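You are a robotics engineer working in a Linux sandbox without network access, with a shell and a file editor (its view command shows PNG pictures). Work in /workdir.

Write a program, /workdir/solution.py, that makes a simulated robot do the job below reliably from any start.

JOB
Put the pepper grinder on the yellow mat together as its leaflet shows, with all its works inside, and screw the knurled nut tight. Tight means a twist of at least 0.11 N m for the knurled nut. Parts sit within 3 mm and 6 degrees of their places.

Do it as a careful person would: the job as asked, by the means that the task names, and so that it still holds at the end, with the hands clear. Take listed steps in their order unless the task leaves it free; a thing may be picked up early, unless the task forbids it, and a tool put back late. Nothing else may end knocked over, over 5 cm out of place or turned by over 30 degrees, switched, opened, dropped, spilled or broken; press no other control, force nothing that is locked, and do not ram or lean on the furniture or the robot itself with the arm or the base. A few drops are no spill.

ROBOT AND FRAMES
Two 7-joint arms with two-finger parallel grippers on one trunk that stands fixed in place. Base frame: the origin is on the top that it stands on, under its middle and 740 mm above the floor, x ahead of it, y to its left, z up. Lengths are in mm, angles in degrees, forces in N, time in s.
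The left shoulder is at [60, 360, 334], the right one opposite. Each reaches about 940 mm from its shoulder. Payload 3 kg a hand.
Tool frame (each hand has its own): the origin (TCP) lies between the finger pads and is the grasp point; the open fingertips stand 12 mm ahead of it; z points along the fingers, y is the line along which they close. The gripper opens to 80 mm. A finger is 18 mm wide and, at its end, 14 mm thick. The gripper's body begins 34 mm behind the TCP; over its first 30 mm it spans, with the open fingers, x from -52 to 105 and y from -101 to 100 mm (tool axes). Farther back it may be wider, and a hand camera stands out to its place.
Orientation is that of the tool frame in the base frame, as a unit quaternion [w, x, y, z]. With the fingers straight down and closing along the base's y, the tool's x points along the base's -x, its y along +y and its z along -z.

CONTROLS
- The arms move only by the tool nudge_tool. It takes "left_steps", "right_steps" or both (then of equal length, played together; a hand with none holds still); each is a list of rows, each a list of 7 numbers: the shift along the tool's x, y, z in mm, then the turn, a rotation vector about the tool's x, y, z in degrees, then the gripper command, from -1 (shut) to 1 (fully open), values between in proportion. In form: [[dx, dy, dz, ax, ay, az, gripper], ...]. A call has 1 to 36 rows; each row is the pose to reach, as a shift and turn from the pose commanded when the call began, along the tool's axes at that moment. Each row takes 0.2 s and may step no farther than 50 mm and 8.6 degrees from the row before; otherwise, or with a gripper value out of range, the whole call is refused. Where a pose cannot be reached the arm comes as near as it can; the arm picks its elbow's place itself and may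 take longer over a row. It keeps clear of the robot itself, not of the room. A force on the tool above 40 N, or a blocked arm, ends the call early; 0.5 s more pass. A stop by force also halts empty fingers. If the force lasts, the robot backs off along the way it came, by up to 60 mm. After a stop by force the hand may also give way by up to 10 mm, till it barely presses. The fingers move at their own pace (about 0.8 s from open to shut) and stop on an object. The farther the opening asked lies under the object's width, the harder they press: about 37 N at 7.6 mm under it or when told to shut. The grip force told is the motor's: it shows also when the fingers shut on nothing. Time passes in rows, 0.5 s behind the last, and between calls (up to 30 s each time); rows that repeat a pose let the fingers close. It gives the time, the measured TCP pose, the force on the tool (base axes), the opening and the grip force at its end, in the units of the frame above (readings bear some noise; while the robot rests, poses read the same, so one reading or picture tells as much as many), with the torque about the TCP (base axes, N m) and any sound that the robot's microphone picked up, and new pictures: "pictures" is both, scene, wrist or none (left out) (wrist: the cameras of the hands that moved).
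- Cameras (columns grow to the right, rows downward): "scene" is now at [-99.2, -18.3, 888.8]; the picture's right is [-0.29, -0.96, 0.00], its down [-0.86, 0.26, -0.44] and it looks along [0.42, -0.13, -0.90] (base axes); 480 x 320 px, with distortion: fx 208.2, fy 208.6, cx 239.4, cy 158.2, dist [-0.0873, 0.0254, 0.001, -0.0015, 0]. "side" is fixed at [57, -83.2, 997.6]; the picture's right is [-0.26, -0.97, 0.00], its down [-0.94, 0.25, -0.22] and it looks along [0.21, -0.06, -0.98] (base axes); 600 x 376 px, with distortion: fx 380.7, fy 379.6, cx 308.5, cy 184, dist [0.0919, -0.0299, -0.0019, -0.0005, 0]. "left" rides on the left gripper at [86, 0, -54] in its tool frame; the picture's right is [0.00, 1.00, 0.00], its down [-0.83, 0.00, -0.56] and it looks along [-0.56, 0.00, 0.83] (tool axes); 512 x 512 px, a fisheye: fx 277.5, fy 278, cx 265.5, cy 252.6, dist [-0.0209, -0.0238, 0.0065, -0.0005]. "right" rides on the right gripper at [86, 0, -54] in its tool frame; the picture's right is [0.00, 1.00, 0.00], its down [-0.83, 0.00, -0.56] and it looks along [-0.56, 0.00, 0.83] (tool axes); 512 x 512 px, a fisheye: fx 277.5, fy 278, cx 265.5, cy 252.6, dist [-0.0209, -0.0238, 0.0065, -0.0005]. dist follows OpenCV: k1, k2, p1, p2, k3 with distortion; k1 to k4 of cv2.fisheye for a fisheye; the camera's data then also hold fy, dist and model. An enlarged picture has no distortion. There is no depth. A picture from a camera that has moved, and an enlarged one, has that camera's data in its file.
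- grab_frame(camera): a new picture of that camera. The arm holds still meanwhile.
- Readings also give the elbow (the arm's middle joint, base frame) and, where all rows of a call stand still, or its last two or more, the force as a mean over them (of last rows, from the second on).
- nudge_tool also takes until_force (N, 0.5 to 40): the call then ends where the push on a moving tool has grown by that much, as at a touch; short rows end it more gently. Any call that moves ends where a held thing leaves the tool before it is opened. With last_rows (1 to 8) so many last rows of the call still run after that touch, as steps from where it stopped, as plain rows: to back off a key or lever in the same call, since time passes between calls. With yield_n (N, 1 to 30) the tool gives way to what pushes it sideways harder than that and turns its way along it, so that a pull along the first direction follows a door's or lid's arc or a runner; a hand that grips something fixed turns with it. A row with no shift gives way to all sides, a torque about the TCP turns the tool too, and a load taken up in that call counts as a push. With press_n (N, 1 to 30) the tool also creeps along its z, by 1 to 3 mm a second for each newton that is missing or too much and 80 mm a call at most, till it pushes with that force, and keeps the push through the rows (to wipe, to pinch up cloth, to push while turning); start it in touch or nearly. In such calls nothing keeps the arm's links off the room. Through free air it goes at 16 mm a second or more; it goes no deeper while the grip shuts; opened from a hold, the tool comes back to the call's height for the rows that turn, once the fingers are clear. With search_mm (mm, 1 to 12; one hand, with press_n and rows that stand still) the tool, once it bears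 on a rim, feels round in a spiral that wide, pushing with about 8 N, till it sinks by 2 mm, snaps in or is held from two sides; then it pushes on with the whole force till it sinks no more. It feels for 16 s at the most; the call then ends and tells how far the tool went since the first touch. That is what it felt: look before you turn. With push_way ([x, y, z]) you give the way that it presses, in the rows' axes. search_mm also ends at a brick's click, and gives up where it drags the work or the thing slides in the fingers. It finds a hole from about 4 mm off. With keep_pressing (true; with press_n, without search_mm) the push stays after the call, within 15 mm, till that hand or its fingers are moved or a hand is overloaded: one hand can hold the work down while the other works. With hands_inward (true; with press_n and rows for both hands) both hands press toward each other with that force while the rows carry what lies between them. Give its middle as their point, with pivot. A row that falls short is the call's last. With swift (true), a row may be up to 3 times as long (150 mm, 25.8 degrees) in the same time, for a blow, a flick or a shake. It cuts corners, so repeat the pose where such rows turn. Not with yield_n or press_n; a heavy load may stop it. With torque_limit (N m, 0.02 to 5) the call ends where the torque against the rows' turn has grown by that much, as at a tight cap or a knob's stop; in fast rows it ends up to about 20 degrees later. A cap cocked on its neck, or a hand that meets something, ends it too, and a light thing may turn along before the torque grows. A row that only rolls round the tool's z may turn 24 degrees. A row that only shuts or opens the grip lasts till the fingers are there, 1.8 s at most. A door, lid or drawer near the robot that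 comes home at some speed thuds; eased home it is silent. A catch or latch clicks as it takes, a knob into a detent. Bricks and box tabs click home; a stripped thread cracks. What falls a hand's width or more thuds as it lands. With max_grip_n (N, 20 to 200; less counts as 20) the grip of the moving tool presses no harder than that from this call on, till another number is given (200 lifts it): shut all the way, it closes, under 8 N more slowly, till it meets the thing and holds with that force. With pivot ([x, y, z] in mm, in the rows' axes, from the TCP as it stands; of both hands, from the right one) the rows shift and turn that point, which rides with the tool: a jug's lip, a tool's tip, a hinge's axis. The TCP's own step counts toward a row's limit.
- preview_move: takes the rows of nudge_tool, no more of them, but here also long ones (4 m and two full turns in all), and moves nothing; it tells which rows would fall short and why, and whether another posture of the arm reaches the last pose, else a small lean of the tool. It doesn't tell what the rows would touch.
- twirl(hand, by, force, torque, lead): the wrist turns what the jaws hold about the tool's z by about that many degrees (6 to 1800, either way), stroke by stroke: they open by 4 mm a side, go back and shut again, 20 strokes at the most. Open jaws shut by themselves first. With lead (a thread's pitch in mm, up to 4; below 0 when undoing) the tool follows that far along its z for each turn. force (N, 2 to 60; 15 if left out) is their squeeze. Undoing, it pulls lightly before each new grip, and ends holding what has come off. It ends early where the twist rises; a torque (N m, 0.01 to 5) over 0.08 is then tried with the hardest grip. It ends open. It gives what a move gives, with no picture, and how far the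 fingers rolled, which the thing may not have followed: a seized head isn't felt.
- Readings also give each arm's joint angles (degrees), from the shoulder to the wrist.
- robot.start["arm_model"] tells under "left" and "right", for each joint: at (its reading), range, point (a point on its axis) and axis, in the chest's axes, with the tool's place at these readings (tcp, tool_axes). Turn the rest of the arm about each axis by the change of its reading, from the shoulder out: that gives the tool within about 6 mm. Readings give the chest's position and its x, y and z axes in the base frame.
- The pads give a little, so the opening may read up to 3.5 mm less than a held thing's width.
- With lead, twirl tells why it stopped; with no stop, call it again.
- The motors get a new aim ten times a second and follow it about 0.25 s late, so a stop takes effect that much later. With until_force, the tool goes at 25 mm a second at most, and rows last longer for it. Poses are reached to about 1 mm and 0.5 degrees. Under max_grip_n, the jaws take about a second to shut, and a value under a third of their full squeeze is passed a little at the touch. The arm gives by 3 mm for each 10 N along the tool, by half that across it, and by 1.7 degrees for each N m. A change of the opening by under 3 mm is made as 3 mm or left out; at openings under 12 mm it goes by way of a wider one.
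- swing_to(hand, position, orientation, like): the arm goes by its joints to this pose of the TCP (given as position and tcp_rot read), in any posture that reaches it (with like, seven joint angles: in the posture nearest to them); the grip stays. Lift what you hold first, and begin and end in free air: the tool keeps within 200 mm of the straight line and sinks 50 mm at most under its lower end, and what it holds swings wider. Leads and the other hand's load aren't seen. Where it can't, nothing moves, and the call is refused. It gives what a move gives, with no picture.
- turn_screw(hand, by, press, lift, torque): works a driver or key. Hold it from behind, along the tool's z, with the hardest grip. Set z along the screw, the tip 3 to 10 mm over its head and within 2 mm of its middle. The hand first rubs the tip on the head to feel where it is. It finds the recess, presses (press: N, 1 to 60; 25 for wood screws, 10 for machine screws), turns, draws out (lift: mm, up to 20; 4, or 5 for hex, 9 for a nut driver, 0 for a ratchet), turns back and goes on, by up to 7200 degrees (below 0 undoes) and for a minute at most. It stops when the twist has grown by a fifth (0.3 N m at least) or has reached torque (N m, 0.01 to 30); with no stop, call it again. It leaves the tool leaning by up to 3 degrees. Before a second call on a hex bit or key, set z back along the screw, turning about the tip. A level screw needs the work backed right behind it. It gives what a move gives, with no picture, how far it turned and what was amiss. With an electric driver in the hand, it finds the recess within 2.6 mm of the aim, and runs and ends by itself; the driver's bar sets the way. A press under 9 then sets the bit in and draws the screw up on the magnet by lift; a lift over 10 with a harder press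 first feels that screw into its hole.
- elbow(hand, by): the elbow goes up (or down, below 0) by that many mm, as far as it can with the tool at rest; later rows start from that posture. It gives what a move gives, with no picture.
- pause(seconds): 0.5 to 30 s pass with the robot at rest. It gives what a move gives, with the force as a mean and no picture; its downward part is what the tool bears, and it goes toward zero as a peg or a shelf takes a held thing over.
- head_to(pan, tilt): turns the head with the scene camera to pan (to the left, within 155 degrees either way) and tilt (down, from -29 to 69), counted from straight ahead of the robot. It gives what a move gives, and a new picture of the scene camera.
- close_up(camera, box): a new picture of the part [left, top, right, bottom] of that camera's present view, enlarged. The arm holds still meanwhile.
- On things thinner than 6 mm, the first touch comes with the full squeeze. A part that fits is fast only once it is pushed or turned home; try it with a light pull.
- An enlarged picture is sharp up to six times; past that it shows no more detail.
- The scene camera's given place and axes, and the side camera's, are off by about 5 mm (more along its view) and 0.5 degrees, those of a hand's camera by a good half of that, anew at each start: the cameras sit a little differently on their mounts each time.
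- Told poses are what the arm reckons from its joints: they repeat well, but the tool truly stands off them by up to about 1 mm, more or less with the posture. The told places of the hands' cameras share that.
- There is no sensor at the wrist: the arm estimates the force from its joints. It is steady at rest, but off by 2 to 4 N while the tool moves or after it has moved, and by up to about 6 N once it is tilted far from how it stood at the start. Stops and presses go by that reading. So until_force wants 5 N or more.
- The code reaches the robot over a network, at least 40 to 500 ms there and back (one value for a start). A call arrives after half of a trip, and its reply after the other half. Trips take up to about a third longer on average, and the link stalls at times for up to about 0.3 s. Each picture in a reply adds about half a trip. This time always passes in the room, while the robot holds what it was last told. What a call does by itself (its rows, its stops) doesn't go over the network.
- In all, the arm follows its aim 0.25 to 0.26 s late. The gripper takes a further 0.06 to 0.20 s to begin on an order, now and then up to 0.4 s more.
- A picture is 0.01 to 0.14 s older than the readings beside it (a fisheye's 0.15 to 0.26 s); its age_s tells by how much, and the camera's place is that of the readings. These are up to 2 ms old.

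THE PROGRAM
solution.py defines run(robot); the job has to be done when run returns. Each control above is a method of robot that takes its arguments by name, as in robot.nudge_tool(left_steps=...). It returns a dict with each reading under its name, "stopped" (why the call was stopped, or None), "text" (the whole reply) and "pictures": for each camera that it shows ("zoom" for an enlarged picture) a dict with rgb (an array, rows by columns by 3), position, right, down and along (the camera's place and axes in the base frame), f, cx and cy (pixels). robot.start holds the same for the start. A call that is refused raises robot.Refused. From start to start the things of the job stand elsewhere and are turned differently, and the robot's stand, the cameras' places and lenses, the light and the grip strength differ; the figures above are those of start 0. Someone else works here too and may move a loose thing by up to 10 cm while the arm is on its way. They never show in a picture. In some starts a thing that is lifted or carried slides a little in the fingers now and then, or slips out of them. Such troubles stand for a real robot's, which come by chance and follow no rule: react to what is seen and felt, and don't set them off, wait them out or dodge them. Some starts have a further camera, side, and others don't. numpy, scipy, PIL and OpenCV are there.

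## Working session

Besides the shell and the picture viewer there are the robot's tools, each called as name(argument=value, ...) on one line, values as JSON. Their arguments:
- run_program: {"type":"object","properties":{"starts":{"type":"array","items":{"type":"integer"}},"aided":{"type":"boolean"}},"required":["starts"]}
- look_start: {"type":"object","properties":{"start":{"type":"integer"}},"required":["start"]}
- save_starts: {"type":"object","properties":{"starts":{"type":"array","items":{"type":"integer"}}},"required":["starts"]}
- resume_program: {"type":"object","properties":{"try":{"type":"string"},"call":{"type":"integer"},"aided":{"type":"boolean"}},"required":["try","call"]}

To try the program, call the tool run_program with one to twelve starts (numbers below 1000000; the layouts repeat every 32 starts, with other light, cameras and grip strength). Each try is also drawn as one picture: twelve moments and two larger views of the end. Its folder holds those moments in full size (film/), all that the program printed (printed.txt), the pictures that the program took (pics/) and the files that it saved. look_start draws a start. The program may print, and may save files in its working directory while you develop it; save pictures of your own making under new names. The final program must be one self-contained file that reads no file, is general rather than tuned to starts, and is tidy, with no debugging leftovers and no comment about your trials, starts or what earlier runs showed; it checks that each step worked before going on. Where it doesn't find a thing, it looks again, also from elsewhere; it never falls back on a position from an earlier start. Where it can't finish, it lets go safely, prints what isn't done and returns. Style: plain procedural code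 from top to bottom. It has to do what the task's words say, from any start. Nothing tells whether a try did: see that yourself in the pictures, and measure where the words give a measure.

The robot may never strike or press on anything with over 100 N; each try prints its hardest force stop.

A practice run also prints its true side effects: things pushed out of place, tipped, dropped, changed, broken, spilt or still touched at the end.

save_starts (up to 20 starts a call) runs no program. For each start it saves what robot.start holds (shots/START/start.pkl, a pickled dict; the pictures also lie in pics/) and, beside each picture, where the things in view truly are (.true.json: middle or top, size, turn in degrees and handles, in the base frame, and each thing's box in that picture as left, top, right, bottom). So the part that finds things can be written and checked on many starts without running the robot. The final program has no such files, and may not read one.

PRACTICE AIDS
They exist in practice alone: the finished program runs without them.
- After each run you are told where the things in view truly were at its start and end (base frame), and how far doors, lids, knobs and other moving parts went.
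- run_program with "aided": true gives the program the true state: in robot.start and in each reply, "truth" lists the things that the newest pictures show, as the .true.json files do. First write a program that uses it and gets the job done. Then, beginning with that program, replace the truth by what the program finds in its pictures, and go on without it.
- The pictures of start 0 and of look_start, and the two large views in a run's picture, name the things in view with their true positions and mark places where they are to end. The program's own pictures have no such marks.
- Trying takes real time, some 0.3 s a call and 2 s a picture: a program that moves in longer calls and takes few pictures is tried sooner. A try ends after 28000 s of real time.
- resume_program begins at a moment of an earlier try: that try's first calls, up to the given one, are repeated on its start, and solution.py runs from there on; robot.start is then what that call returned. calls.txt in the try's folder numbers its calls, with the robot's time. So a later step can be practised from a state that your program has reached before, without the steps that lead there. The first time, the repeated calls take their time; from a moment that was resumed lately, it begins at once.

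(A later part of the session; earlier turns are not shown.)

run_program(starts=[92,93,94,95,74,75,76,77,78,79,97,99])

```text
start 92: the program ran to its end; ended at 1226 s after 633 calls; force stops 1, the hardest at 40 N; side effects: none; picture: runs/070_start92/film.png
truly, at the start (base frame, mm): grinder spindle middle [291.0, -266.0, 67.0], turned -86.0 degrees; grinding cone middle [184.0, -300.0, 9.0], turned -137.0 degrees; grinding ring middle [181.0, -620.0, 9.0], turned 139.0 degrees; grinder spring middle [300.0, -428.0, 10.0], turned 121.0 degrees; grinder body middle [364.0, -415.0, 43.0], turned 131.0 degrees; guide bush middle [335.0, -544.0, 6.0], turned -110.0 degrees; grinder head middle [363.0, -188.0, 18.0], turned -88.0 degrees; knurled nut middle [467.0, -264.0, 9.0], turned 156.0 degrees; leaflet middle [634.0, 95.0, 133.0], turned -90.0 degrees; leaflet middle [634.0, -400.0, 133.0], turned -90.0 degrees; cheese slate middle [425.0, -105.0, 7.0], turned -90.0 degrees; goat cheese box middle [425.0, -20.0, 14.0], turned -80.0 degrees
truly, at the end (base frame, mm): grinder spindle middle [424.0, -531.0, 67.0], turned 65.0 degrees; grinding cone middle [424.0, -531.0, 15.0], turned -26.0 degrees; grinding ring middle [423.0, -531.0, 15.0], turned 6.0 degrees; grinder spring middle [424.0, -531.0, 33.0], turned 101.0 degrees; grinder body middle [424.0, -531.0, 49.0], turned -44.0 degrees; guide bush middle [424.0, -531.0, 92.0], turned -166.0 degrees; grinder head middle [424.0, -531.0, 110.0], turned -121.0 degrees; knurled nut middle [424.0, -531.0, 136.0], turned -2.0 degrees; leaflet middle [683.0, -424.0, 133.0], turned -91.0 degrees; gauze panel middle [346.0, 250.0, 48.0], turned -90.0 degrees; gauze panel middle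 [388.0, 250.0, 48.0], turned -90.0 degrees; gauze panel middle [304.0, 250.0, 48.0], turned -90.0 degrees; gauze panel middle [262.0, 250.0, 48.0], turned -90.0 degrees; panel holder middle [325.0, 250.0, 9.0], turned -90.0 degrees
Looking round again: the head slipped out of the fingers.
Looking round again: the toppled head has been turned.
Looking round again: the toppled head has been turned.
The pepper grinder is put together and its nut is tight.

start 93: the program ran to its end; ended at 1900 s after 1018 calls; force stops 0; side effects: none; picture: runs/070_start93/film.png
truly, at the start (base frame, mm): grinder spindle middle [242.0, -6.0, 67.0], turned 57.0 degrees; grinding cone middle [211.0, -196.0, 9.0], turned -2.0 degrees; grinding ring middle [412.0, -21.0, 9.0], turned 177.0 degrees; grinder spring middle [242.0, -134.0, 10.0], turned 138.0 degrees; grinder body middle [363.0, -157.0, 43.0], turned -146.0 degrees; guide bush middle [295.0, -181.0, 6.0], turned 173.0 degrees; grinder head middle [199.0, -284.0, 18.0], turned 152.0 degrees; knurled nut middle [464.0, -241.0, 9.0], turned -65.0 degrees; leaflet middle [606.0, -168.0, 133.0], turned -88.0 degrees; leaflet middle [634.0, 295.0, 133.0], turned -90.0 degrees; cheese slate middle [425.0, 95.0, 7.0], turned -90.0 degrees; goat cheese box middle [425.0, 180.0, 14.0], turned -80.0 degrees; leaflet middle [951.0, 105.0, 133.0], turned 90.0 degrees; cheese safe roof middle [290.0, 132.0, 16.0], turned -90.0 degrees
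truly, at the end (base frame, mm): grinder spindle middle [433.0, -345.0, 67.0], turned 8.0 degrees; grinding cone middle [433.0, -345.0, 15.0], turned 97.0 degrees; grinding ring middle [433.0, -345.0, 15.0], turned 109.0 degrees; grinder spring middle [433.0, -345.0, 33.0], turned 12.0 degrees; grinder body middle [433.0, -345.0, 49.0], turned 23.0 degrees; guide bush middle [433.0, -345.0, 92.0], turned 99.0 degrees; grinder head middle [433.0, -345.0, 110.0], turned 96.0 degrees; knurled nut middle [433.0, -345.0, 136.0], turned -95.0 degrees; leaflet middle [606.0, -168.0, 133.0], turned -88.0 degrees; gauze panel middle [346.0, 450.0, 48.0], turned -90.0 degrees; gauze panel middle [388.0, 450.0, 48.0], turned -90.0 degrees; gauze panel middle [304.0, 450.0, 48.0], turned -90.0 degrees; gauze panel middle [262.0, 450.0, 48.0], turned -90.0 degrees; cheese safe frame middle [328.0, 295.0, 57.0], turned -90.0 degrees; panel holder middle [325.0, 450.0, 9.0], turned -90.0 degrees; thumb nut middle [219.0, 330.0, 8.0], turned -90.0 degrees
Looking round again: the cone slipped out of the fingers.
Looking round again: the spring slipped out of the fingers.
Looking round again: the cone is not where it was.
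Looking round again: the cone slipped out of the fingers.
Looking round again: the toppled cone has been turned.
Looking round again: the toppled cone has been turned.
Looking round again: the ring is not where it was.
The pepper grinder is put together and its nut is tight.

start 94: the program ran to its end; ended at 1440 s after 643 calls; force stops 0; side effects: none; picture: runs/070_start94/film.png
truly, at the start (base frame, mm): grinder spindle middle [333.0, -172.0, 67.0], turned 177.0 degrees; grinding cone middle [446.0, -201.0, 9.0], turned 54.0 degrees; grinding ring middle [244.0, -193.0, 9.0], turned 85.0 degrees; grinder spring middle [273.0, -293.0, 10.0], turned 175.0 degrees; grinder body middle [465.0, -56.0, 43.0], turned 106.0 degrees; guide bush middle [432.0, -263.0, 6.0], turned 58.0 degrees; grinder head middle [180.0, -108.0, 18.0], turned -171.0 degrees; knurled nut middle [378.0, -49.0, 9.0], turned 71.0 degrees; cheese slate middle [425.0, 95.0, 7.0], turned -90.0 degrees; leaflet middle [638.0, -183.0, 133.0], turned -89.0 degrees; goat cheese box middle [425.0, 180.0, 14.0], turned -80.0 degrees; cheese safe roof middle [290.0, 132.0, 16.0], turned -90.0 degrees; leaflet middle [634.0, 295.0, 133.0], turned -90.0 degrees; cheese safe frame middle [328.0, 295.0, 57.0], turned -90.0 degrees
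truly, at the end (base frame, mm): grinder spindle middle [386.0, -131.0, 67.0], turned -134.0 degrees; grinding cone middle [386.0, -131.0, 15.0], turned -47.0 degrees; grinding ring middle [386.0, -131.0, 15.0], turned -43.0 degrees; grinder spring middle [386.0, -130.0, 33.0], turned 39.0 degrees; grinder body middle [385.0, -131.0, 49.0], turned -57.0 degrees; guide bush middle [386.0, -131.0, 93.0], turned 152.0 degrees; grinder head middle [386.0, -131.0, 110.0], turned 39.0 degrees; knurled nut middle [386.0, -131.0, 136.0], turned 165.0 degrees; cheese slate middle [425.0, 95.0, 7.0], turned -90.0 degrees; leaflet middle [638.0, -183.0, 133.0], turned -89.0 degrees; cheese safe roof middle [290.0, 132.0, 16.0], turned -90.0 degrees; gauze panel middle [346.0, 450.0, 48.0], turned -90.0 degrees; gauze panel middle [388.0, 450.0, 48.0], turned -90.0 degrees; gauze panel middle [304.0, 450.0, 48.0], turned -90.0 degrees; gauze panel middle [262.0, 450.0, 48.0], turned -90.0 degrees; goat cheese box middle [425.0, 180.0, 14.0], turned -80.0 degrees
Looking round again: the cone slipped out of the fingers.
Looking round again: the head slipped out of the fingers.
The pepper grinder is put together and its nut is tight.

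start 95: the program ran to its end; ended at 1269 s after 559 calls; force stops 0; side effects: none; picture: runs/070_start95/film.png
truly, at the start (base frame, mm): grinder spindle middle [282.0, -132.0, 67.0], turned 68.0 degrees; grinding cone middle [476.0, -38.0, 9.0], turned 144.0 degrees; grinding ring middle [243.0, -320.0, 9.0], turned 68.0 degrees; grinder spring middle [351.0, -171.0, 10.0], turned -122.0 degrees; grinder body middle [461.0, -130.0, 43.0], turned 55.0 degrees; guide bush middle [301.0, -230.0, 6.0], turned -150.0 degrees; grinder head middle [358.0, -349.0, 18.0], turned -74.0 degrees; knurled nut middle [249.0, -262.0, 9.0], turned -30.0 degrees; leaflet middle [634.0, -200.0, 133.0], turned -90.0 degrees; cheese slate middle [425.0, 95.0, 7.0], turned -90.0 degrees; goat cheese box middle [425.0, 180.0, 14.0], turned -80.0 degrees; leaflet middle [634.0, 295.0, 133.0], turned -90.0 degrees; cheese safe roof middle [290.0, 132.0, 16.0], turned -90.0 degrees
truly, at the end (base frame, mm): grinder spindle middle [321.0, -74.0, 67.0], turned -88.0 degrees; grinding cone middle [321.0, -74.0, 15.0], turned 1.0 degrees; grinding ring middle [321.0, -74.0, 15.0], turned 28.0 degrees; grinder spring middle [321.0, -74.0, 33.0], turned 71.0 degrees; grinder body middle [321.0, -74.0, 49.0], turned -56.0 degrees; guide bush middle [321.0, -74.0, 92.0], turned 39.0 degrees; grinder head middle [321.0, -74.0, 110.0], turned 179.0 degrees; knurled nut middle [321.0, -74.0, 136.0], turned -106.0 degrees; cheese safe roof middle [290.0, 132.0, 16.0], turned -90.0 degrees; cheese slate middle [425.0, 95.0, 7.0], turned -90.0 degrees; gauze panel middle [346.0, 450.0, 48.0], turned -90.0 degrees; gauze panel middle [388.0, 450.0, 48.0], turned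 -90.0 degrees; gauze panel middle [304.0, 450.0, 48.0], turned -90.0 degrees; goat cheese box middle [425.0, 180.0, 14.0], turned -80.0 degrees; gauze panel middle [262.0, 450.0, 48.0], turned -90.0 degrees; cheese safe frame middle [328.0, 295.0, 57.0], turned -90.0 degrees
The pepper grinder is put together and its nut is tight.

start 74: the program ran to its end; ended at 1052 s after 508 calls; force stops 0; side effects: none; picture: runs/070_start74/film.png
truly, at the start (base frame, mm): grinder spindle middle [402.0, -119.0, 67.0], turned 158.0 degrees; grinding cone middle [470.0, -7.0, 9.0], turned 175.0 degrees; grinding ring middle [180.0, -4.0, 9.0], turned 52.0 degrees; grinder spring middle [205.0, -257.0, 10.0], turned 69.0 degrees; grinder body middle [431.0, -253.0, 43.0], turned 103.0 degrees; guide bush middle [320.0, -81.0, 6.0], turned 46.0 degrees; grinder head middle [349.0, -283.0, 18.0], turned -97.0 degrees; knurled nut middle [434.0, -389.0, 9.0], turned -166.0 degrees; leaflet middle [608.0, -165.0, 133.0], turned -91.0 degrees; leaflet middle [634.0, 295.0, 133.0], turned -90.0 degrees; cheese slate middle [425.0, 95.0, 7.0], turned -90.0 degrees; goat cheese box middle [425.0, 180.0, 14.0], turned -80.0 degrees; leaflet middle [951.0, 105.0, 133.0], turned 90.0 degrees; cheese safe roof middle [290.0, 132.0, 16.0], turned -90.0 degrees
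truly, at the end (base frame, mm): grinder spindle middle [403.0, -117.0, 67.0], turned 9.0 degrees; grinding cone middle [403.0, -118.0, 15.0], turned -173.0 degrees; grinding ring middle [402.0, -117.0, 15.0], turned -140.0 degrees; grinder spring middle [403.0, -118.0, 33.0], turned -101.0 degrees; grinder body middle [403.0, -117.0, 49.0], turned -172.0 degrees; guide bush middle [402.0, -118.0, 93.0], turned -8.0 degrees; grinder head middle [403.0, -117.0, 110.0], turned 92.0 degrees; knurled nut middle [403.0, -117.0, 136.0], turned -98.0 degrees; leaflet middle [608.0, -165.0, 133.0], turned -91.0 degrees; cheese slate middle [425.0, 95.0, 7.0], turned -90.0 degrees; cheese safe roof middle [290.0, 132.0, 16.0], turned -90.0 degrees; gauze panel middle [346.0, 450.0, 48.0], turned -90.0 degrees; gauze panel middle [388.0, 450.0, 48.0], turned -90.0 degrees; gauze panel middle [304.0, 450.0, 48.0], turned -90.0 degrees; goat cheese box middle [425.0, 180.0, 14.0], turned -80.0 degrees; gauze panel middle [262.0, 450.0, 48.0], turned -90.0 degrees
The pepper grinder is put together and its nut is tight.

start 75: the program ran to its end; ended at 1092 s after 539 calls; force stops 1, the hardest at 40 N; side effects: none; picture: runs/070_start75/film.png
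truly, at the start (base frame, mm): grinder spindle middle [260.0, -468.0, 67.0], turned -178.0 degrees; grinding cone middle [318.0, -288.0, 9.0], turned 27.0 degrees; grinding ring middle [393.0, -280.0, 9.0], turned -31.0 degrees; grinder spring middle [247.0, -235.0, 10.0], turned 24.0 degrees; grinder body middle [362.0, -378.0, 43.0], turned 80.0 degrees; guide bush middle [482.0, -434.0, 6.0], turned -109.0 degrees; grinder head middle [402.0, -209.0, 18.0], turned 173.0 degrees; knurled nut middle [431.0, -406.0, 9.0], turned -129.0 degrees; cheese slate middle [425.0, -5.0, 7.0], turned -90.0 degrees; goat cheese box middle [425.0, 80.0, 14.0], turned -80.0 degrees; leaflet middle [634.0, 195.0, 133.0], turned -90.0 degrees; cheese safe roof middle [290.0, 32.0, 16.0], turned -90.0 degrees; cheese safe frame middle [328.0, 195.0, 57.0], turned -90.0 degrees; leaflet middle [638.0, -294.0, 133.0], turned -91.0 degrees; thumb nut middle [219.0, 160.0, 8.0], turned -90.0 degrees
truly, at the end (base frame, mm): grinder spindle middle [351.0, -135.0, 67.0], turned 61.0 degrees; grinding cone middle [351.0, -135.0, 15.0], turned 152.0 degrees; grinding ring middle [351.0, -135.0, 15.0], turned -114.0 degrees; grinder spring middle [351.0, -135.0, 33.0], turned -157.0 degrees; grinder body middle [351.0, -135.0, 49.0], turned -118.0 degrees; guide bush middle [351.0, -134.0, 92.0], turned 8.0 degrees; grinder head middle [351.0, -134.0, 110.0], turned -30.0 degrees; knurled nut middle [351.0, -135.0, 136.0], turned 155.0 degrees; cheese safe roof middle [290.0, 32.0, 16.0], turned -90.0 degrees; cheese slate middle [425.0, -5.0, 7.0], turned -90.0 degrees; goat cheese box middle [425.0, 80.0, 14.0], turned -80.0 degrees; gauze panel middle [346.0, 350.0, 48.0], turned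 -90.0 degrees; gauze panel middle [388.0, 350.0, 48.0], turned -90.0 degrees; gauze panel middle [304.0, 350.0, 48.0], turned -90.0 degrees; gauze panel middle [262.0, 350.0, 48.0], turned -90.0 degrees; thumb nut middle [219.0, 160.0, 8.0], turned -90.0 degrees
The pepper grinder is put together and its nut is tight.

start 76: the program ran to its end; ended at 1526 s after 714 calls; force stops 1, the hardest at 41 N; side effects: none; picture: runs/070_start76/film.png
truly, at the start (base frame, mm): grinder spindle middle [363.0, -339.0, 67.0], turned 2.0 degrees; grinding cone middle [232.0, -210.0, 9.0], turned 97.0 degrees; grinding ring middle [204.0, -292.0, 9.0], turned 97.0 degrees; grinder spring middle [194.0, -145.0, 10.0], turned -33.0 degrees; grinder body middle [126.0, -207.0, 43.0], turned 77.0 degrees; guide bush middle [276.0, -59.0, 6.0], turned 167.0 degrees; grinder head middle [422.0, -98.0, 18.0], turned 82.0 degrees; knurled nut middle [498.0, -131.0, 9.0], turned 140.0 degrees; leaflet middle [639.0, -168.0, 133.0], turned -91.0 degrees; cheese slate middle [425.0, 95.0, 7.0], turned -90.0 degrees; goat cheese box middle [425.0, 180.0, 14.0], turned -80.0 degrees; cheese safe roof middle [290.0, 132.0, 16.0], turned -90.0 degrees; leaflet middle [634.0, 295.0, 133.0], turned -90.0 degrees; cheese safe frame middle [328.0, 295.0, 57.0], turned -90.0 degrees
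truly, at the end (base frame, mm): grinder spindle middle [427.0, -225.0, 67.0], turned 36.0 degrees; grinding cone middle [427.0, -225.0, 15.0], turned 124.0 degrees; grinding ring middle [427.0, -225.0, 15.0], turned 128.0 degrees; grinder spring middle [427.0, -225.0, 33.0], turned -100.0 degrees; grinder body middle [427.0, -225.0, 49.0], turned 53.0 degrees; guide bush middle [427.0, -225.0, 92.0], turned 64.0 degrees; grinder head middle [427.0, -225.0, 110.0], turned -152.0 degrees; knurled nut middle [427.0, -225.0, 136.0], turned -35.0 degrees; leaflet middle [639.0, -168.0, 133.0], turned -91.0 degrees; gauze panel middle [346.0, 450.0, 48.0], turned -90.0 degrees; gauze panel middle [388.0, 450.0, 48.0], turned -90.0 degrees; gauze panel middle [304.0, 450.0, 48.0], turned -90.0 degrees; cheese slate middle [425.0, 95.0, 7.0], turned -90.0 degrees; gauze panel middle [262.0, 450.0, 48.0], turned -90.0 degrees; cheese safe frame middle [328.0, 295.0, 57.0], turned -90.0 degrees; panel holder middle [325.0, 450.0, 9.0], turned -90.0 degrees
Looking round again: the cone slipped out of the fingers.
Looking round again: the ring slipped out of the fingers.
Looking round again: the fingers didn't shut on the bush.
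The pepper grinder is put together and its nut is tight.

start 77: the program ran to its end; ended at 1004 s after 525 calls; force stops 0; side effects: none; picture: runs/070_start77/film.png
truly, at the start (base frame, mm): grinder spindle middle [414.0, -248.0, 67.0], turned -14.0 degrees; grinding cone middle [133.0, -478.0, 9.0], turned 8.0 degrees; grinding ring middle [403.0, -393.0, 9.0], turned 141.0 degrees; grinder spring middle [428.0, -319.0, 10.0], turned 21.0 degrees; grinder body middle [429.0, -505.0, 43.0], turned 0.0 degrees; guide bush middle [297.0, -545.0, 6.0], turned -24.0 degrees; grinder head middle [276.0, -385.0, 18.0], turned -108.0 degrees; knurled nut middle [359.0, -482.0, 9.0], turned -125.0 degrees; leaflet middle [634.0, 95.0, 133.0], turned -90.0 degrees; leaflet middle [632.0, -350.0, 133.0], turned -91.0 degrees; goat cheese box middle [425.0, -20.0, 14.0], turned -80.0 degrees; cheese slate middle [425.0, -105.0, 7.0], turned -90.0 degrees; leaflet middle [951.0, -95.0, 133.0], turned 90.0 degrees; cheese safe frame middle [328.0, 95.0, 57.0], turned -90.0 degrees; gauze panel middle [388.0, 250.0, 48.0], turned -90.0 degrees
truly, at the end (base frame, mm): grinder spindle middle [412.0, -247.0, 67.0], turned 162.0 degrees; grinding cone middle [412.0, -247.0, 15.0], turned -18.0 degrees; grinding ring middle [412.0, -247.0, 15.0], turned -22.0 degrees; grinder spring middle [412.0, -247.0, 33.0], turned -83.0 degrees; grinder body middle [412.0, -247.0, 49.0], turned 140.0 degrees; guide bush middle [412.0, -247.0, 92.0], turned -170.0 degrees; grinder head middle [412.0, -247.0, 110.0], turned 74.0 degrees; knurled nut middle [412.0, -247.0, 136.0], turned -75.0 degrees; cheese slate middle [425.0, -105.0, 7.0], turned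 -90.0 degrees; cheese safe roof middle [290.0, -68.0, 16.0], turned -90.0 degrees; goat cheese box middle [425.0, -20.0, 14.0], turned -80.0 degrees; leaflet middle [632.0, -350.0, 133.0], turned -91.0 degrees; gauze panel middle [346.0, 250.0, 48.0], turned -90.0 degrees; gauze panel middle [388.0, 250.0, 48.0], turned -90.0 degrees; gauze panel middle [304.0, 250.0, 48.0], turned -90.0 degrees; gauze panel middle [262.0, 250.0, 48.0], turned -90.0 degrees
The pepper grinder is put together and its nut is tight.

start 78: the program did not end by itself; ended at 28 s after 30 calls; force stops 0; side effects: none; picture: runs/070_start78/film.png
truly, at the start (base frame, mm): grinder spindle middle [467.0, -200.0, 67.0], turned -18.0 degrees; grinding cone middle [362.0, -141.0, 9.0], turned 144.0 degrees; grinding ring middle [279.0, -173.0, 9.0], turned 59.0 degrees; grinder spring middle [285.0, -269.0, 10.0], turned 138.0 degrees; grinder body middle [465.0, -74.0, 43.0], turned 87.0 degrees; guide bush middle [337.0, -89.0, 6.0], turned 99.0 degrees; grinder head middle [369.0, -308.0, 18.0], turned -91.0 degrees; knurled nut middle [365.0, -371.0, 9.0], turned -119.0 degrees; leaflet middle [640.0, -197.0, 133.0], turned -90.0 degrees; cheese slate middle [425.0, 95.0, 7.0], turned -90.0 degrees; goat cheese box middle [425.0, 180.0, 14.0], turned -80.0 degrees; leaflet middle [634.0, 295.0, 133.0], turned -90.0 degrees
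truly, at the end (base frame, mm): grinder spindle middle [467.0, -200.0, 67.0], turned -18.0 degrees; grinding cone middle [362.0, -141.0, 9.0], turned 144.0 degrees; grinding ring middle [279.0, -173.0, 9.0], turned 59.0 degrees; grinder spring middle [285.0, -269.0, 10.0], turned 138.0 degrees; grinder body middle [465.0, -74.0, 43.0], turned 87.0 degrees; guide bush middle [337.0, -89.0, 6.0], turned 99.0 degrees; grinder head middle [369.0, -308.0, 18.0], turned -91.0 degrees; knurled nut middle [365.0, -371.0, 9.0], turned -119.0 degrees; gauze panel middle [346.0, 450.0, 48.0], turned -90.0 degrees; gauze panel middle [388.0, 450.0, 48.0], turned -90.0 degrees; gauze panel middle [304.0, 450.0, 48.0], turned -90.0 degrees; gauze panel middle [262.0, 450.0, 48.0], turned -90.0 degrees; cheese safe frame middle [328.0, 295.0, 57.0], turned -90.0 degrees; panel holder middle [325.0, 450.0, 9.0], turned -90.0 degrees; leaflet middle [640.0, -197.0, 133.0], turned -90.0 degrees; thumb nut middle [219.0, 330.0, 8.0], turned -90.0 degrees

start 79: the program ran to its end; ended at 1259 s after 544 calls; force stops 0; side effects: none; picture: runs/070_start79/film.png
truly, at the start (base frame, mm): grinder spindle middle [324.0, -214.0, 67.0], turned -57.0 degrees; grinding cone middle [84.0, -478.0, 9.0], turned 162.0 degrees; grinding ring middle [470.0, -302.0, 9.0], turned 173.0 degrees; grinder spring middle [415.0, -277.0, 10.0], turned 61.0 degrees; grinder body middle [394.0, -398.0, 43.0], turned 1.0 degrees; guide bush middle [297.0, -439.0, 6.0], turned -91.0 degrees; grinder head middle [250.0, -331.0, 18.0], turned 73.0 degrees; knurled nut middle [183.0, -553.0, 9.0], turned 111.0 degrees; leaflet middle [634.0, 95.0, 133.0], turned -90.0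 degrees; cheese slate middle [425.0, -105.0, 7.0], turned -90.0 degrees; goat cheese box middle [425.0, -20.0, 14.0], turned -80.0 degrees; leaflet middle [645.0, -378.0, 133.0], turned -90.0 degrees; cheese safe roof middle [290.0, -68.0, 16.0], turned -90.0 degrees; cheese safe frame middle [328.0, 95.0, 57.0], turned -90.0 degrees; gauze panel middle [388.0, 250.0, 48.0], turned -90.0 degrees
truly, at the end (base frame, mm): grinder spindle middle [412.0, -526.0, 67.0], turned 80.0 degrees; grinding cone middle [412.0, -527.0, 15.0], turned -10.0 degrees; grinding ring middle [413.0, -527.0, 15.0], turned 49.0 degrees; grinder spring middle [412.0, -526.0, 33.0], turned -96.0 degrees; grinder body middle [413.0, -526.0, 49.0], turned -112.0 degrees; guide bush middle [412.0, -526.0, 93.0], turned 75.0 degrees; grinder head middle [412.0, -526.0, 110.0], turned -103.0 degrees; knurled nut middle [412.0, -526.0, 136.0], turned -161.0 degrees; leaflet middle [645.0, -378.0, 133.0], turned -90.0 degrees; gauze panel middle [346.0, 250.0, 48.0], turned -90.0 degrees; gauze panel middle [388.0, 250.0, 48.0], turned -90.0 degrees; gauze panel middle [304.0, 250.0, 48.0], turned -90.0 degrees; gauze panel middle [262.0, 250.0, 48.0], turned -90.0 degrees; panel holder middle [325.0, 250.0, 9.0], turned -90.0 degrees
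The pepper grinder is put together and its nut is tight.

start 97: the program did not end by itself; ended at 27 s after 30 calls; force stops 0; side effects: none; picture: runs/070_start97/film.png
truly, at the start (base frame, mm): grinder spindle middle [452.0, -218.0, 67.0], turned -98.0 degrees; grinding cone middle [160.0, -256.0, 9.0], turned -76.0 degrees; grinding ring middle [290.0, -124.0, 9.0], turned 81.0 degrees; grinder spring middle [419.0, -290.0, 10.0], turned 32.0 degrees; grinder body middle [172.0, -98.0, 43.0], turned 11.0 degrees; guide bush middle [435.0, -100.0, 6.0], turned -82.0 degrees; grinder head middle [336.0, -281.0, 18.0], turned -112.0 degrees; knurled nut middle [266.0, -193.0, 9.0], turned 31.0 degrees; leaflet middle [636.0, -200.0, 133.0], turned -88.0 degrees; cheese slate middle [425.0, 95.0, 7.0], turned -90.0 degrees; goat cheese box middle [425.0, 180.0, 14.0], turned -80.0 degrees
truly, at the end (base frame, mm): grinder spindle middle [452.0, -218.0, 67.0], turned -98.0 degrees; grinding cone middle [160.0, -256.0, 9.0], turned -76.0 degrees; grinding ring middle [290.0, -124.0, 9.0], turned 81.0 degrees; grinder spring middle [419.0, -290.0, 10.0], turned 32.0 degrees; grinder body middle [172.0, -98.0, 43.0], turned 11.0 degrees; guide bush middle [435.0, -100.0, 6.0], turned -82.0 degrees; grinder head middle [336.0, -281.0, 18.0], turned -112.0 degrees; knurled nut middle [266.0, -193.0, 9.0], turned 31.0 degrees; gauze panel middle [346.0, 450.0, 48.0], turned -90.0 degrees; gauze panel middle [388.0, 450.0, 48.0], turned -90.0 degrees; gauze panel middle [304.0, 450.0, 48.0], turned -90.0 degrees; gauze panel middle [262.0, 450.0, 48.0], turned -90.0 degrees; cheese safe frame middle [328.0, 295.0, 57.0], turned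 -90.0 degrees; panel holder middle [325.0, 450.0, 9.0], turned -90.0 degrees; leaflet middle [636.0, -200.0, 133.0], turned -88.0 degrees; thumb nut middle [219.0, 330.0, 8.0], turned -90.0 degrees

start 99: the program did not end by itself; ended at 41 s after 30 calls; force stops 0; side effects: none; picture: runs/070_start99/film.png
truly, at the start (base frame, mm): grinder spindle middle [252.0, -229.0, 67.0], turned 41.0 degrees; grinding cone middle [304.0, -127.0, 9.0], turned -97.0 degrees; grinding ring middle [417.0, -96.0, 9.0], turned 19.0 degrees; grinder spring middle [315.0, -76.0, 10.0], turned 106.0 degrees; grinder body middle [111.0, -80.0, 43.0], turned 107.0 degrees; guide bush middle [321.0, -346.0, 6.0], turned 17.0 degrees; grinder head middle [344.0, -192.0, 18.0], turned 85.0 degrees; knurled nut middle [325.0, -297.0, 9.0], turned 5.0 degrees; leaflet middle [626.0, -193.0, 133.0], turned -90.0 degrees; cheese slate middle [425.0, 95.0, 7.0], turned -90.0 degrees; goat cheese box middle [425.0, 180.0, 14.0], turned -80.0 degrees; leaflet middle [634.0, 295.0, 133.0], turned -90.0 degrees; cheese safe roof middle [290.0, 132.0, 16.0], turned -90.0 degrees
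truly, at the end (base frame, mm): grinder spindle middle [252.0, -229.0, 67.0], turned 41.0 degrees; grinding cone middle [304.0, -127.0, 9.0], turned -97.0 degrees; grinding ring middle [417.0, -96.0, 9.0], turned 19.0 degrees; grinder spring middle [315.0, -76.0, 10.0], turned 106.0 degrees; grinder body middle [111.0, -80.0, 43.0], turned 107.0 degrees; guide bush middle [321.0, -346.0, 6.0], turned 17.0 degrees; grinder head middle [344.0, -192.0, 18.0], turned 85.0 degrees; knurled nut middle [325.0, -297.0, 9.0], turned 5.0 degrees; gauze panel middle [346.0, 450.0, 48.0], turned -90.0 degrees; gauze panel middle [388.0, 450.0, 48.0], turned -90.0 degrees; gauze panel middle [304.0, 450.0, 48.0], turned -90.0 degrees; gauze panel middle [262.0, 450.0, 48.0], turned -90.0 degrees; cheese safe frame middle [328.0, 295.0, 57.0], turned -90.0 degrees; leaflet middle [626.0, -193.0, 133.0], turned -90.0 degrees; panel holder middle [325.0, 450.0, 9.0], turned -90.0 degrees; thumb nut middle [219.0, 330.0, 8.0], turned -90.0 degrees
```

```bash
cd /workdir; for s in 78 97 99; do echo == $s; ls -la --time-style=full-iso runs/070_start$s runs/070_start$s/pics | head -50 | cut -c23-; cat runs/070_start$s/printed.txt; tail -3 runs/070_start$s/calls.txt; done; ls -ld --time-style=full-iso runs/070_* runs/068_*; nproc; free -m; uptime; cat /sys/fs/cgroup/memory.max /sys/fs/cgroup/memory.events /sys/fs/cgroup/memory.peak 2>/dev/null; df -h /workdir /tmp; dmesg 2>/dev/null | tail
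```

```text
== 78


gent    4096 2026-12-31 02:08:06.533266478 +0000 .
gent    4096 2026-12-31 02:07:24.821264719 +0000 ..
gent     574 1970-01-01 00:00:00.000000000 +0000 calls.txt
gent    4096 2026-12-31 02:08:06.481266476 +0000 film
gent 1167476 1970-01-01 00:00:00.000000000 +0000 film.png
gent    4096 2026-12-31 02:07:27.408217600 +0000 pics
gent       0 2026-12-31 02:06:36.539095526 +0000 printed.txt
gent   88583 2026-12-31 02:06:36.139749310 +0000 solution.py



nt   4096 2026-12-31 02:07:27.408217600 +0000 .
nt   4096 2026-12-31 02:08:06.533266478 +0000 ..
nt    268 1970-01-01 00:00:00.000000000 +0000 000_left.json
nt 392910 1970-01-01 00:00:00.000000000 +0000 000_left.png
nt    271 1970-01-01 00:00:00.000000000 +0000 000_right.json
nt 414287 1970-01-01 00:00:00.000000000 +0000 000_right.png
nt    273 1970-01-01 00:00:00.000000000 +0000 000_scene.json
nt 257210 1970-01-01 00:00:00.000000000 +0000 000_scene.png
nt    274 1970-01-01 00:00:00.000000000 +0000 000_side.json
nt 291665 1970-01-01 00:00:00.000000000 +0000 000_side.png
nt    273 1970-01-01 00:00:00.000000000 +0000 008_right.json
nt 434666 1970-01-01 00:00:00.000000000 +0000 008_right.png
nt    273 1970-01-01 00:00:00.000000000 +0000 011_right.json
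nt 433870 1970-01-01 00:00:00.000000000 +0000 011_right.png
nt    195 1970-01-01 00:00:00.000000000 +0000 012_zoom.json
nt 397282 1970-01-01 00:00:00.000000000 +0000 012_zoom.png
nt    196 1970-01-01 00:00:00.000000000 +0000 013_zoom.json
nt 392191 1970-01-01 00:00:00.000000000 +0000 013_zoom.png
nt    195 1970-01-01 00:00:00.000000000 +0000 014_zoom.json
nt 393605 1970-01-01 00:00:00.000000000 +0000 014_zoom.png
nt    196 1970-01-01 00:00:00.000000000 +0000 015_zoom.json
nt 389188 1970-01-01 00:00:00.000000000 +0000 015_zoom.png
nt    196 1970-01-01 00:00:00.000000000 +0000 016_zoom.json
nt 392227 1970-01-01 00:00:00.000000000 +0000 016_zoom.png
nt    197 1970-01-01 00:00:00.000000000 +0000 017_zoom.json
nt 392632 1970-01-01 00:00:00.000000000 +0000 017_zoom.png
nt    196 1970-01-01 00:00:00.000000000 +0000 018_zoom.json
nt 429264 1970-01-01 00:00:00.000000000 +0000 018_zoom.png
nt    196 1970-01-01 00:00:00.000000000 +0000 019_zoom.json
nt 420826 1970-01-01 00:00:00.000000000 +0000 019_zoom.png
nt    197 1970-01-01 00:00:00.000000000 +0000 020_zoom.json
nt 411227 1970-01-01 00:00:00.000000000 +0000 020_zoom.png
nt    273 1970-01-01 00:00:00.000000000 +0000 024_right.json
nt 423947 1970-01-01 00:00:00.000000000 +0000 024_right.png
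nt    195 1970-01-01 00:00:00.000000000 +0000 026_zoom.json
nt 397579 1970-01-01 00:00:00.000000000 +0000 026_zoom.png
nt    193 1970-01-01 00:00:00.000000000 +0000 027_zoom.json
28 27.1 s close_up
29 27.4 s close_up
30 27.6 s close_up
== 97


gent    4096 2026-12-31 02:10:09.901271682 +0000 .
gent    4096 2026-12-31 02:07:24.821264719 +0000 ..
gent     575 1970-01-01 00:00:00.000000000 +0000 calls.txt
gent    4096 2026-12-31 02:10:09.841271679 +0000 film
gent 1151053 1970-01-01 00:00:00.000000000 +0000 film.png
gent    4096 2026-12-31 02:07:28.453264872 +0000 pics
gent       0 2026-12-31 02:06:36.476719491 +0000 printed.txt
gent   88583 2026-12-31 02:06:36.102605934 +0000 solution.py



nt   4096 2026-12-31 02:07:28.453264872 +0000 .
nt   4096 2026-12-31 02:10:09.901271682 +0000 ..
nt    271 1970-01-01 00:00:00.000000000 +0000 000_left.json
nt 339645 1970-01-01 00:00:00.000000000 +0000 000_left.png
nt    272 1970-01-01 00:00:00.000000000 +0000 000_right.json
nt 321829 1970-01-01 00:00:00.000000000 +0000 000_right.png
nt    275 1970-01-01 00:00:00.000000000 +0000 000_scene.json
nt 239775 1970-01-01 00:00:00.000000000 +0000 000_scene.png
nt    276 1970-01-01 00:00:00.000000000 +0000 000_side.json
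nt 297045 1970-01-01 00:00:00.000000000 +0000 000_side.png
nt    271 1970-01-01 00:00:00.000000000 +0000 008_right.json
nt 356759 1970-01-01 00:00:00.000000000 +0000 008_right.png
nt    275 1970-01-01 00:00:00.000000000 +0000 011_right.json
nt 354661 1970-01-01 00:00:00.000000000 +0000 011_right.png
nt    195 1970-01-01 00:00:00.000000000 +0000 012_zoom.json
nt 302945 1970-01-01 00:00:00.000000000 +0000 012_zoom.png
nt    198 1970-01-01 00:00:00.000000000 +0000 013_zoom.json
nt 302408 1970-01-01 00:00:00.000000000 +0000 013_zoom.png
nt    198 1970-01-01 00:00:00.000000000 +0000 014_zoom.json
nt 308473 1970-01-01 00:00:00.000000000 +0000 014_zoom.png
nt    197 1970-01-01 00:00:00.000000000 +0000 016_zoom.json
nt 295288 1970-01-01 00:00:00.000000000 +0000 016_zoom.png
nt    197 1970-01-01 00:00:00.000000000 +0000 017_zoom.json
nt 306774 1970-01-01 00:00:00.000000000 +0000 017_zoom.png
nt    198 1970-01-01 00:00:00.000000000 +0000 018_zoom.json
nt 302636 1970-01-01 00:00:00.000000000 +0000 018_zoom.png
nt    197 1970-01-01 00:00:00.000000000 +0000 019_zoom.json
nt 339075 1970-01-01 00:00:00.000000000 +0000 019_zoom.png
nt    197 1970-01-01 00:00:00.000000000 +0000 020_zoom.json
nt 332034 1970-01-01 00:00:00.000000000 +0000 020_zoom.png
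nt    198 1970-01-01 00:00:00.000000000 +0000 021_zoom.json
nt 319069 1970-01-01 00:00:00.000000000 +0000 021_zoom.png
nt    271 1970-01-01 00:00:00.000000000 +0000 025_right.json
nt 341450 1970-01-01 00:00:00.000000000 +0000 025_right.png
nt    190 1970-01-01 00:00:00.000000000 +0000 026_zoom.json
nt 305312 1970-01-01 00:00:00.000000000 +0000 026_zoom.png
nt    197 1970-01-01 00:00:00.000000000 +0000 027_zoom.json
28 26.5 s close_up
29 26.6 s close_up
30 26.8 s close_up
== 99


gent    4096 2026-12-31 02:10:17.485272002 +0000 .
gent    4096 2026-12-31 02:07:24.821264719 +0000 ..
gent     576 1970-01-01 00:00:00.000000000 +0000 calls.txt
gent    4096 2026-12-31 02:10:17.173271989 +0000 film
gent 1261837 1970-01-01 00:00:00.000000000 +0000 film.png
gent    4096 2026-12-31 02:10:09.701271674 +0000 pics
gent       0 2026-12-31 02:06:54.595721251 +0000 printed.txt
gent   88583 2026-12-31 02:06:54.184430257 +0000 solution.py



nt   4096 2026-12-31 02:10:09.701271674 +0000 .
nt   4096 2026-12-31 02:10:17.485272002 +0000 ..
nt    271 1970-01-01 00:00:00.000000000 +0000 000_left.json
nt 334021 1970-01-01 00:00:00.000000000 +0000 000_left.png
nt    271 1970-01-01 00:00:00.000000000 +0000 000_right.json
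nt 348029 1970-01-01 00:00:00.000000000 +0000 000_right.png
nt    275 1970-01-01 00:00:00.000000000 +0000 000_scene.json
nt 223624 1970-01-01 00:00:00.000000000 +0000 000_scene.png
nt    274 1970-01-01 00:00:00.000000000 +0000 000_side.json
nt 292012 1970-01-01 00:00:00.000000000 +0000 000_side.png
nt    271 1970-01-01 00:00:00.000000000 +0000 008_right.json
nt 385851 1970-01-01 00:00:00.000000000 +0000 008_right.png
nt    270 1970-01-01 00:00:00.000000000 +0000 012_right.json
nt 383071 1970-01-01 00:00:00.000000000 +0000 012_right.png
nt    192 1970-01-01 00:00:00.000000000 +0000 013_zoom.json
nt 318254 1970-01-01 00:00:00.000000000 +0000 013_zoom.png
nt    193 1970-01-01 00:00:00.000000000 +0000 014_zoom.json
nt 314669 1970-01-01 00:00:00.000000000 +0000 014_zoom.png
nt    194 1970-01-01 00:00:00.000000000 +0000 015_zoom.json
nt 322261 1970-01-01 00:00:00.000000000 +0000 015_zoom.png
nt    192 1970-01-01 00:00:00.000000000 +0000 016_zoom.json
nt 311635 1970-01-01 00:00:00.000000000 +0000 016_zoom.png
nt    192 1970-01-01 00:00:00.000000000 +0000 017_zoom.json
nt 327707 1970-01-01 00:00:00.000000000 +0000 017_zoom.png
nt    192 1970-01-01 00:00:00.000000000 +0000 018_zoom.json
nt 321025 1970-01-01 00:00:00.000000000 +0000 018_zoom.png
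nt    192 1970-01-01 00:00:00.000000000 +0000 019_zoom.json
nt 362099 1970-01-01 00:00:00.000000000 +0000 019_zoom.png
nt    192 1970-01-01 00:00:00.000000000 +0000 021_zoom.json
nt 345480 1970-01-01 00:00:00.000000000 +0000 021_zoom.png
nt    192 1970-01-01 00:00:00.000000000 +0000 022_zoom.json
nt 344169 1970-01-01 00:00:00.000000000 +0000 022_zoom.png
nt    272 1970-01-01 00:00:00.000000000 +0000 026_right.json
nt 366686 1970-01-01 00:00:00.000000000 +0000 026_right.png
nt    192 1970-01-01 00:00:00.000000000 +0000 027_zoom.json
nt 320768 1970-01-01 00:00:00.000000000 +0000 027_zoom.png
nt    194 1970-01-01 00:00:00.000000000 +0000 028_zoom.json
28 39.4 s close_up
29 40.0 s close_up
30 40.5 s close_up
drwxr-xr-x 4 agent agent 4096 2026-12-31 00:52:53.613076131 +0000 runs/068_start80
drwxr-xr-x 4 agent agent 4096 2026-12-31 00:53:04.673076598 +0000 runs/068_start81
drwxr-xr-x 4 agent agent 4096 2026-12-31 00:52:02.993073996 +0000 runs/068_start82
drwxr-xr-x 4 agent agent 4096 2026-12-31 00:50:04.481068997 +0000 runs/068_start83
drwxr-xr-x 4 agent agent 4096 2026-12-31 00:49:19.013067080 +0000 runs/068_start84
drwxr-xr-x 4 agent agent 4096 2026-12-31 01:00:25.001095170 +0000 runs/068_start85
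drwxr-xr-x 4 agent agent 4096 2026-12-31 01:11:03.365122095 +0000 runs/068_start86
drwxr-xr-x 4 agent agent 4096 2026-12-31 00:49:41.617068033 +0000 runs/068_start87
drwxr-xr-x 4 agent agent 4096 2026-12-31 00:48:10.809064203 +0000 runs/068_start88
drwxr-xr-x 4 agent agent 4096 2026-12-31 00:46:47.533060690 +0000 runs/068_start89
drwxr-xr-x 4 agent agent 4096 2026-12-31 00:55:41.605083217 +0000 runs/068_start90
drwxr-xr-x 4 agent agent 4096 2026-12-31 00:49:02.669066390 +0000 runs/068_start91
drwxr-xr-x 4 agent agent 4096 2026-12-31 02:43:54.965357096 +0000 runs/070_start74
drwxr-xr-x 4 agent agent 4096 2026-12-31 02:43:56.277357151 +0000 runs/070_start75
drwxr-xr-x 4 agent agent 4096 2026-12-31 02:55:36.413386682 +0000 runs/070_start76
drwxr-xr-x 4 agent agent 4096 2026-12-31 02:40:01.985347269 +0000 runs/070_start77
drwxr-xr-x 4 agent agent 4096 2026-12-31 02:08:06.533266478 +0000 runs/070_start78
drwxr-xr-x 4 agent agent 4096 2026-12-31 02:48:55.997369793 +0000 runs/070_start79
drwxr-xr-x 4 agent agent 4096 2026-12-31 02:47:42.125366677 +0000 runs/070_start92
drwxr-xr-x 4 agent agent 4096 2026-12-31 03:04:50.041410033 +0000 runs/070_start93
drwxr-xr-x 4 agent agent 4096 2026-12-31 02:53:04.345380268 +0000 runs/070_start94
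drwxr-xr-x 4 agent agent 4096 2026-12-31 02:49:23.929370971 +0000 runs/070_start95
drwxr-xr-x 4 agent agent 4096 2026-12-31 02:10:09.901271682 +0000 runs/070_start97
drwxr-xr-x 4 agent agent 4096 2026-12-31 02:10:17.485272002 +0000 runs/070_start99
2
               total        used        free      shared  buff/cache   available
Mem:            3984         324        3733          13         101        3660
Swap:              0           0           0
 03:49:41 up 1 day,  8:18,  0 users,  load average: 0.06, 0.02, 0.00
Filesystem      Size  Used Avail Use% Mounted on
/dev/vda        252G   11G   71G  14% /
/dev/vda        252G   11G   71G  14% /
```

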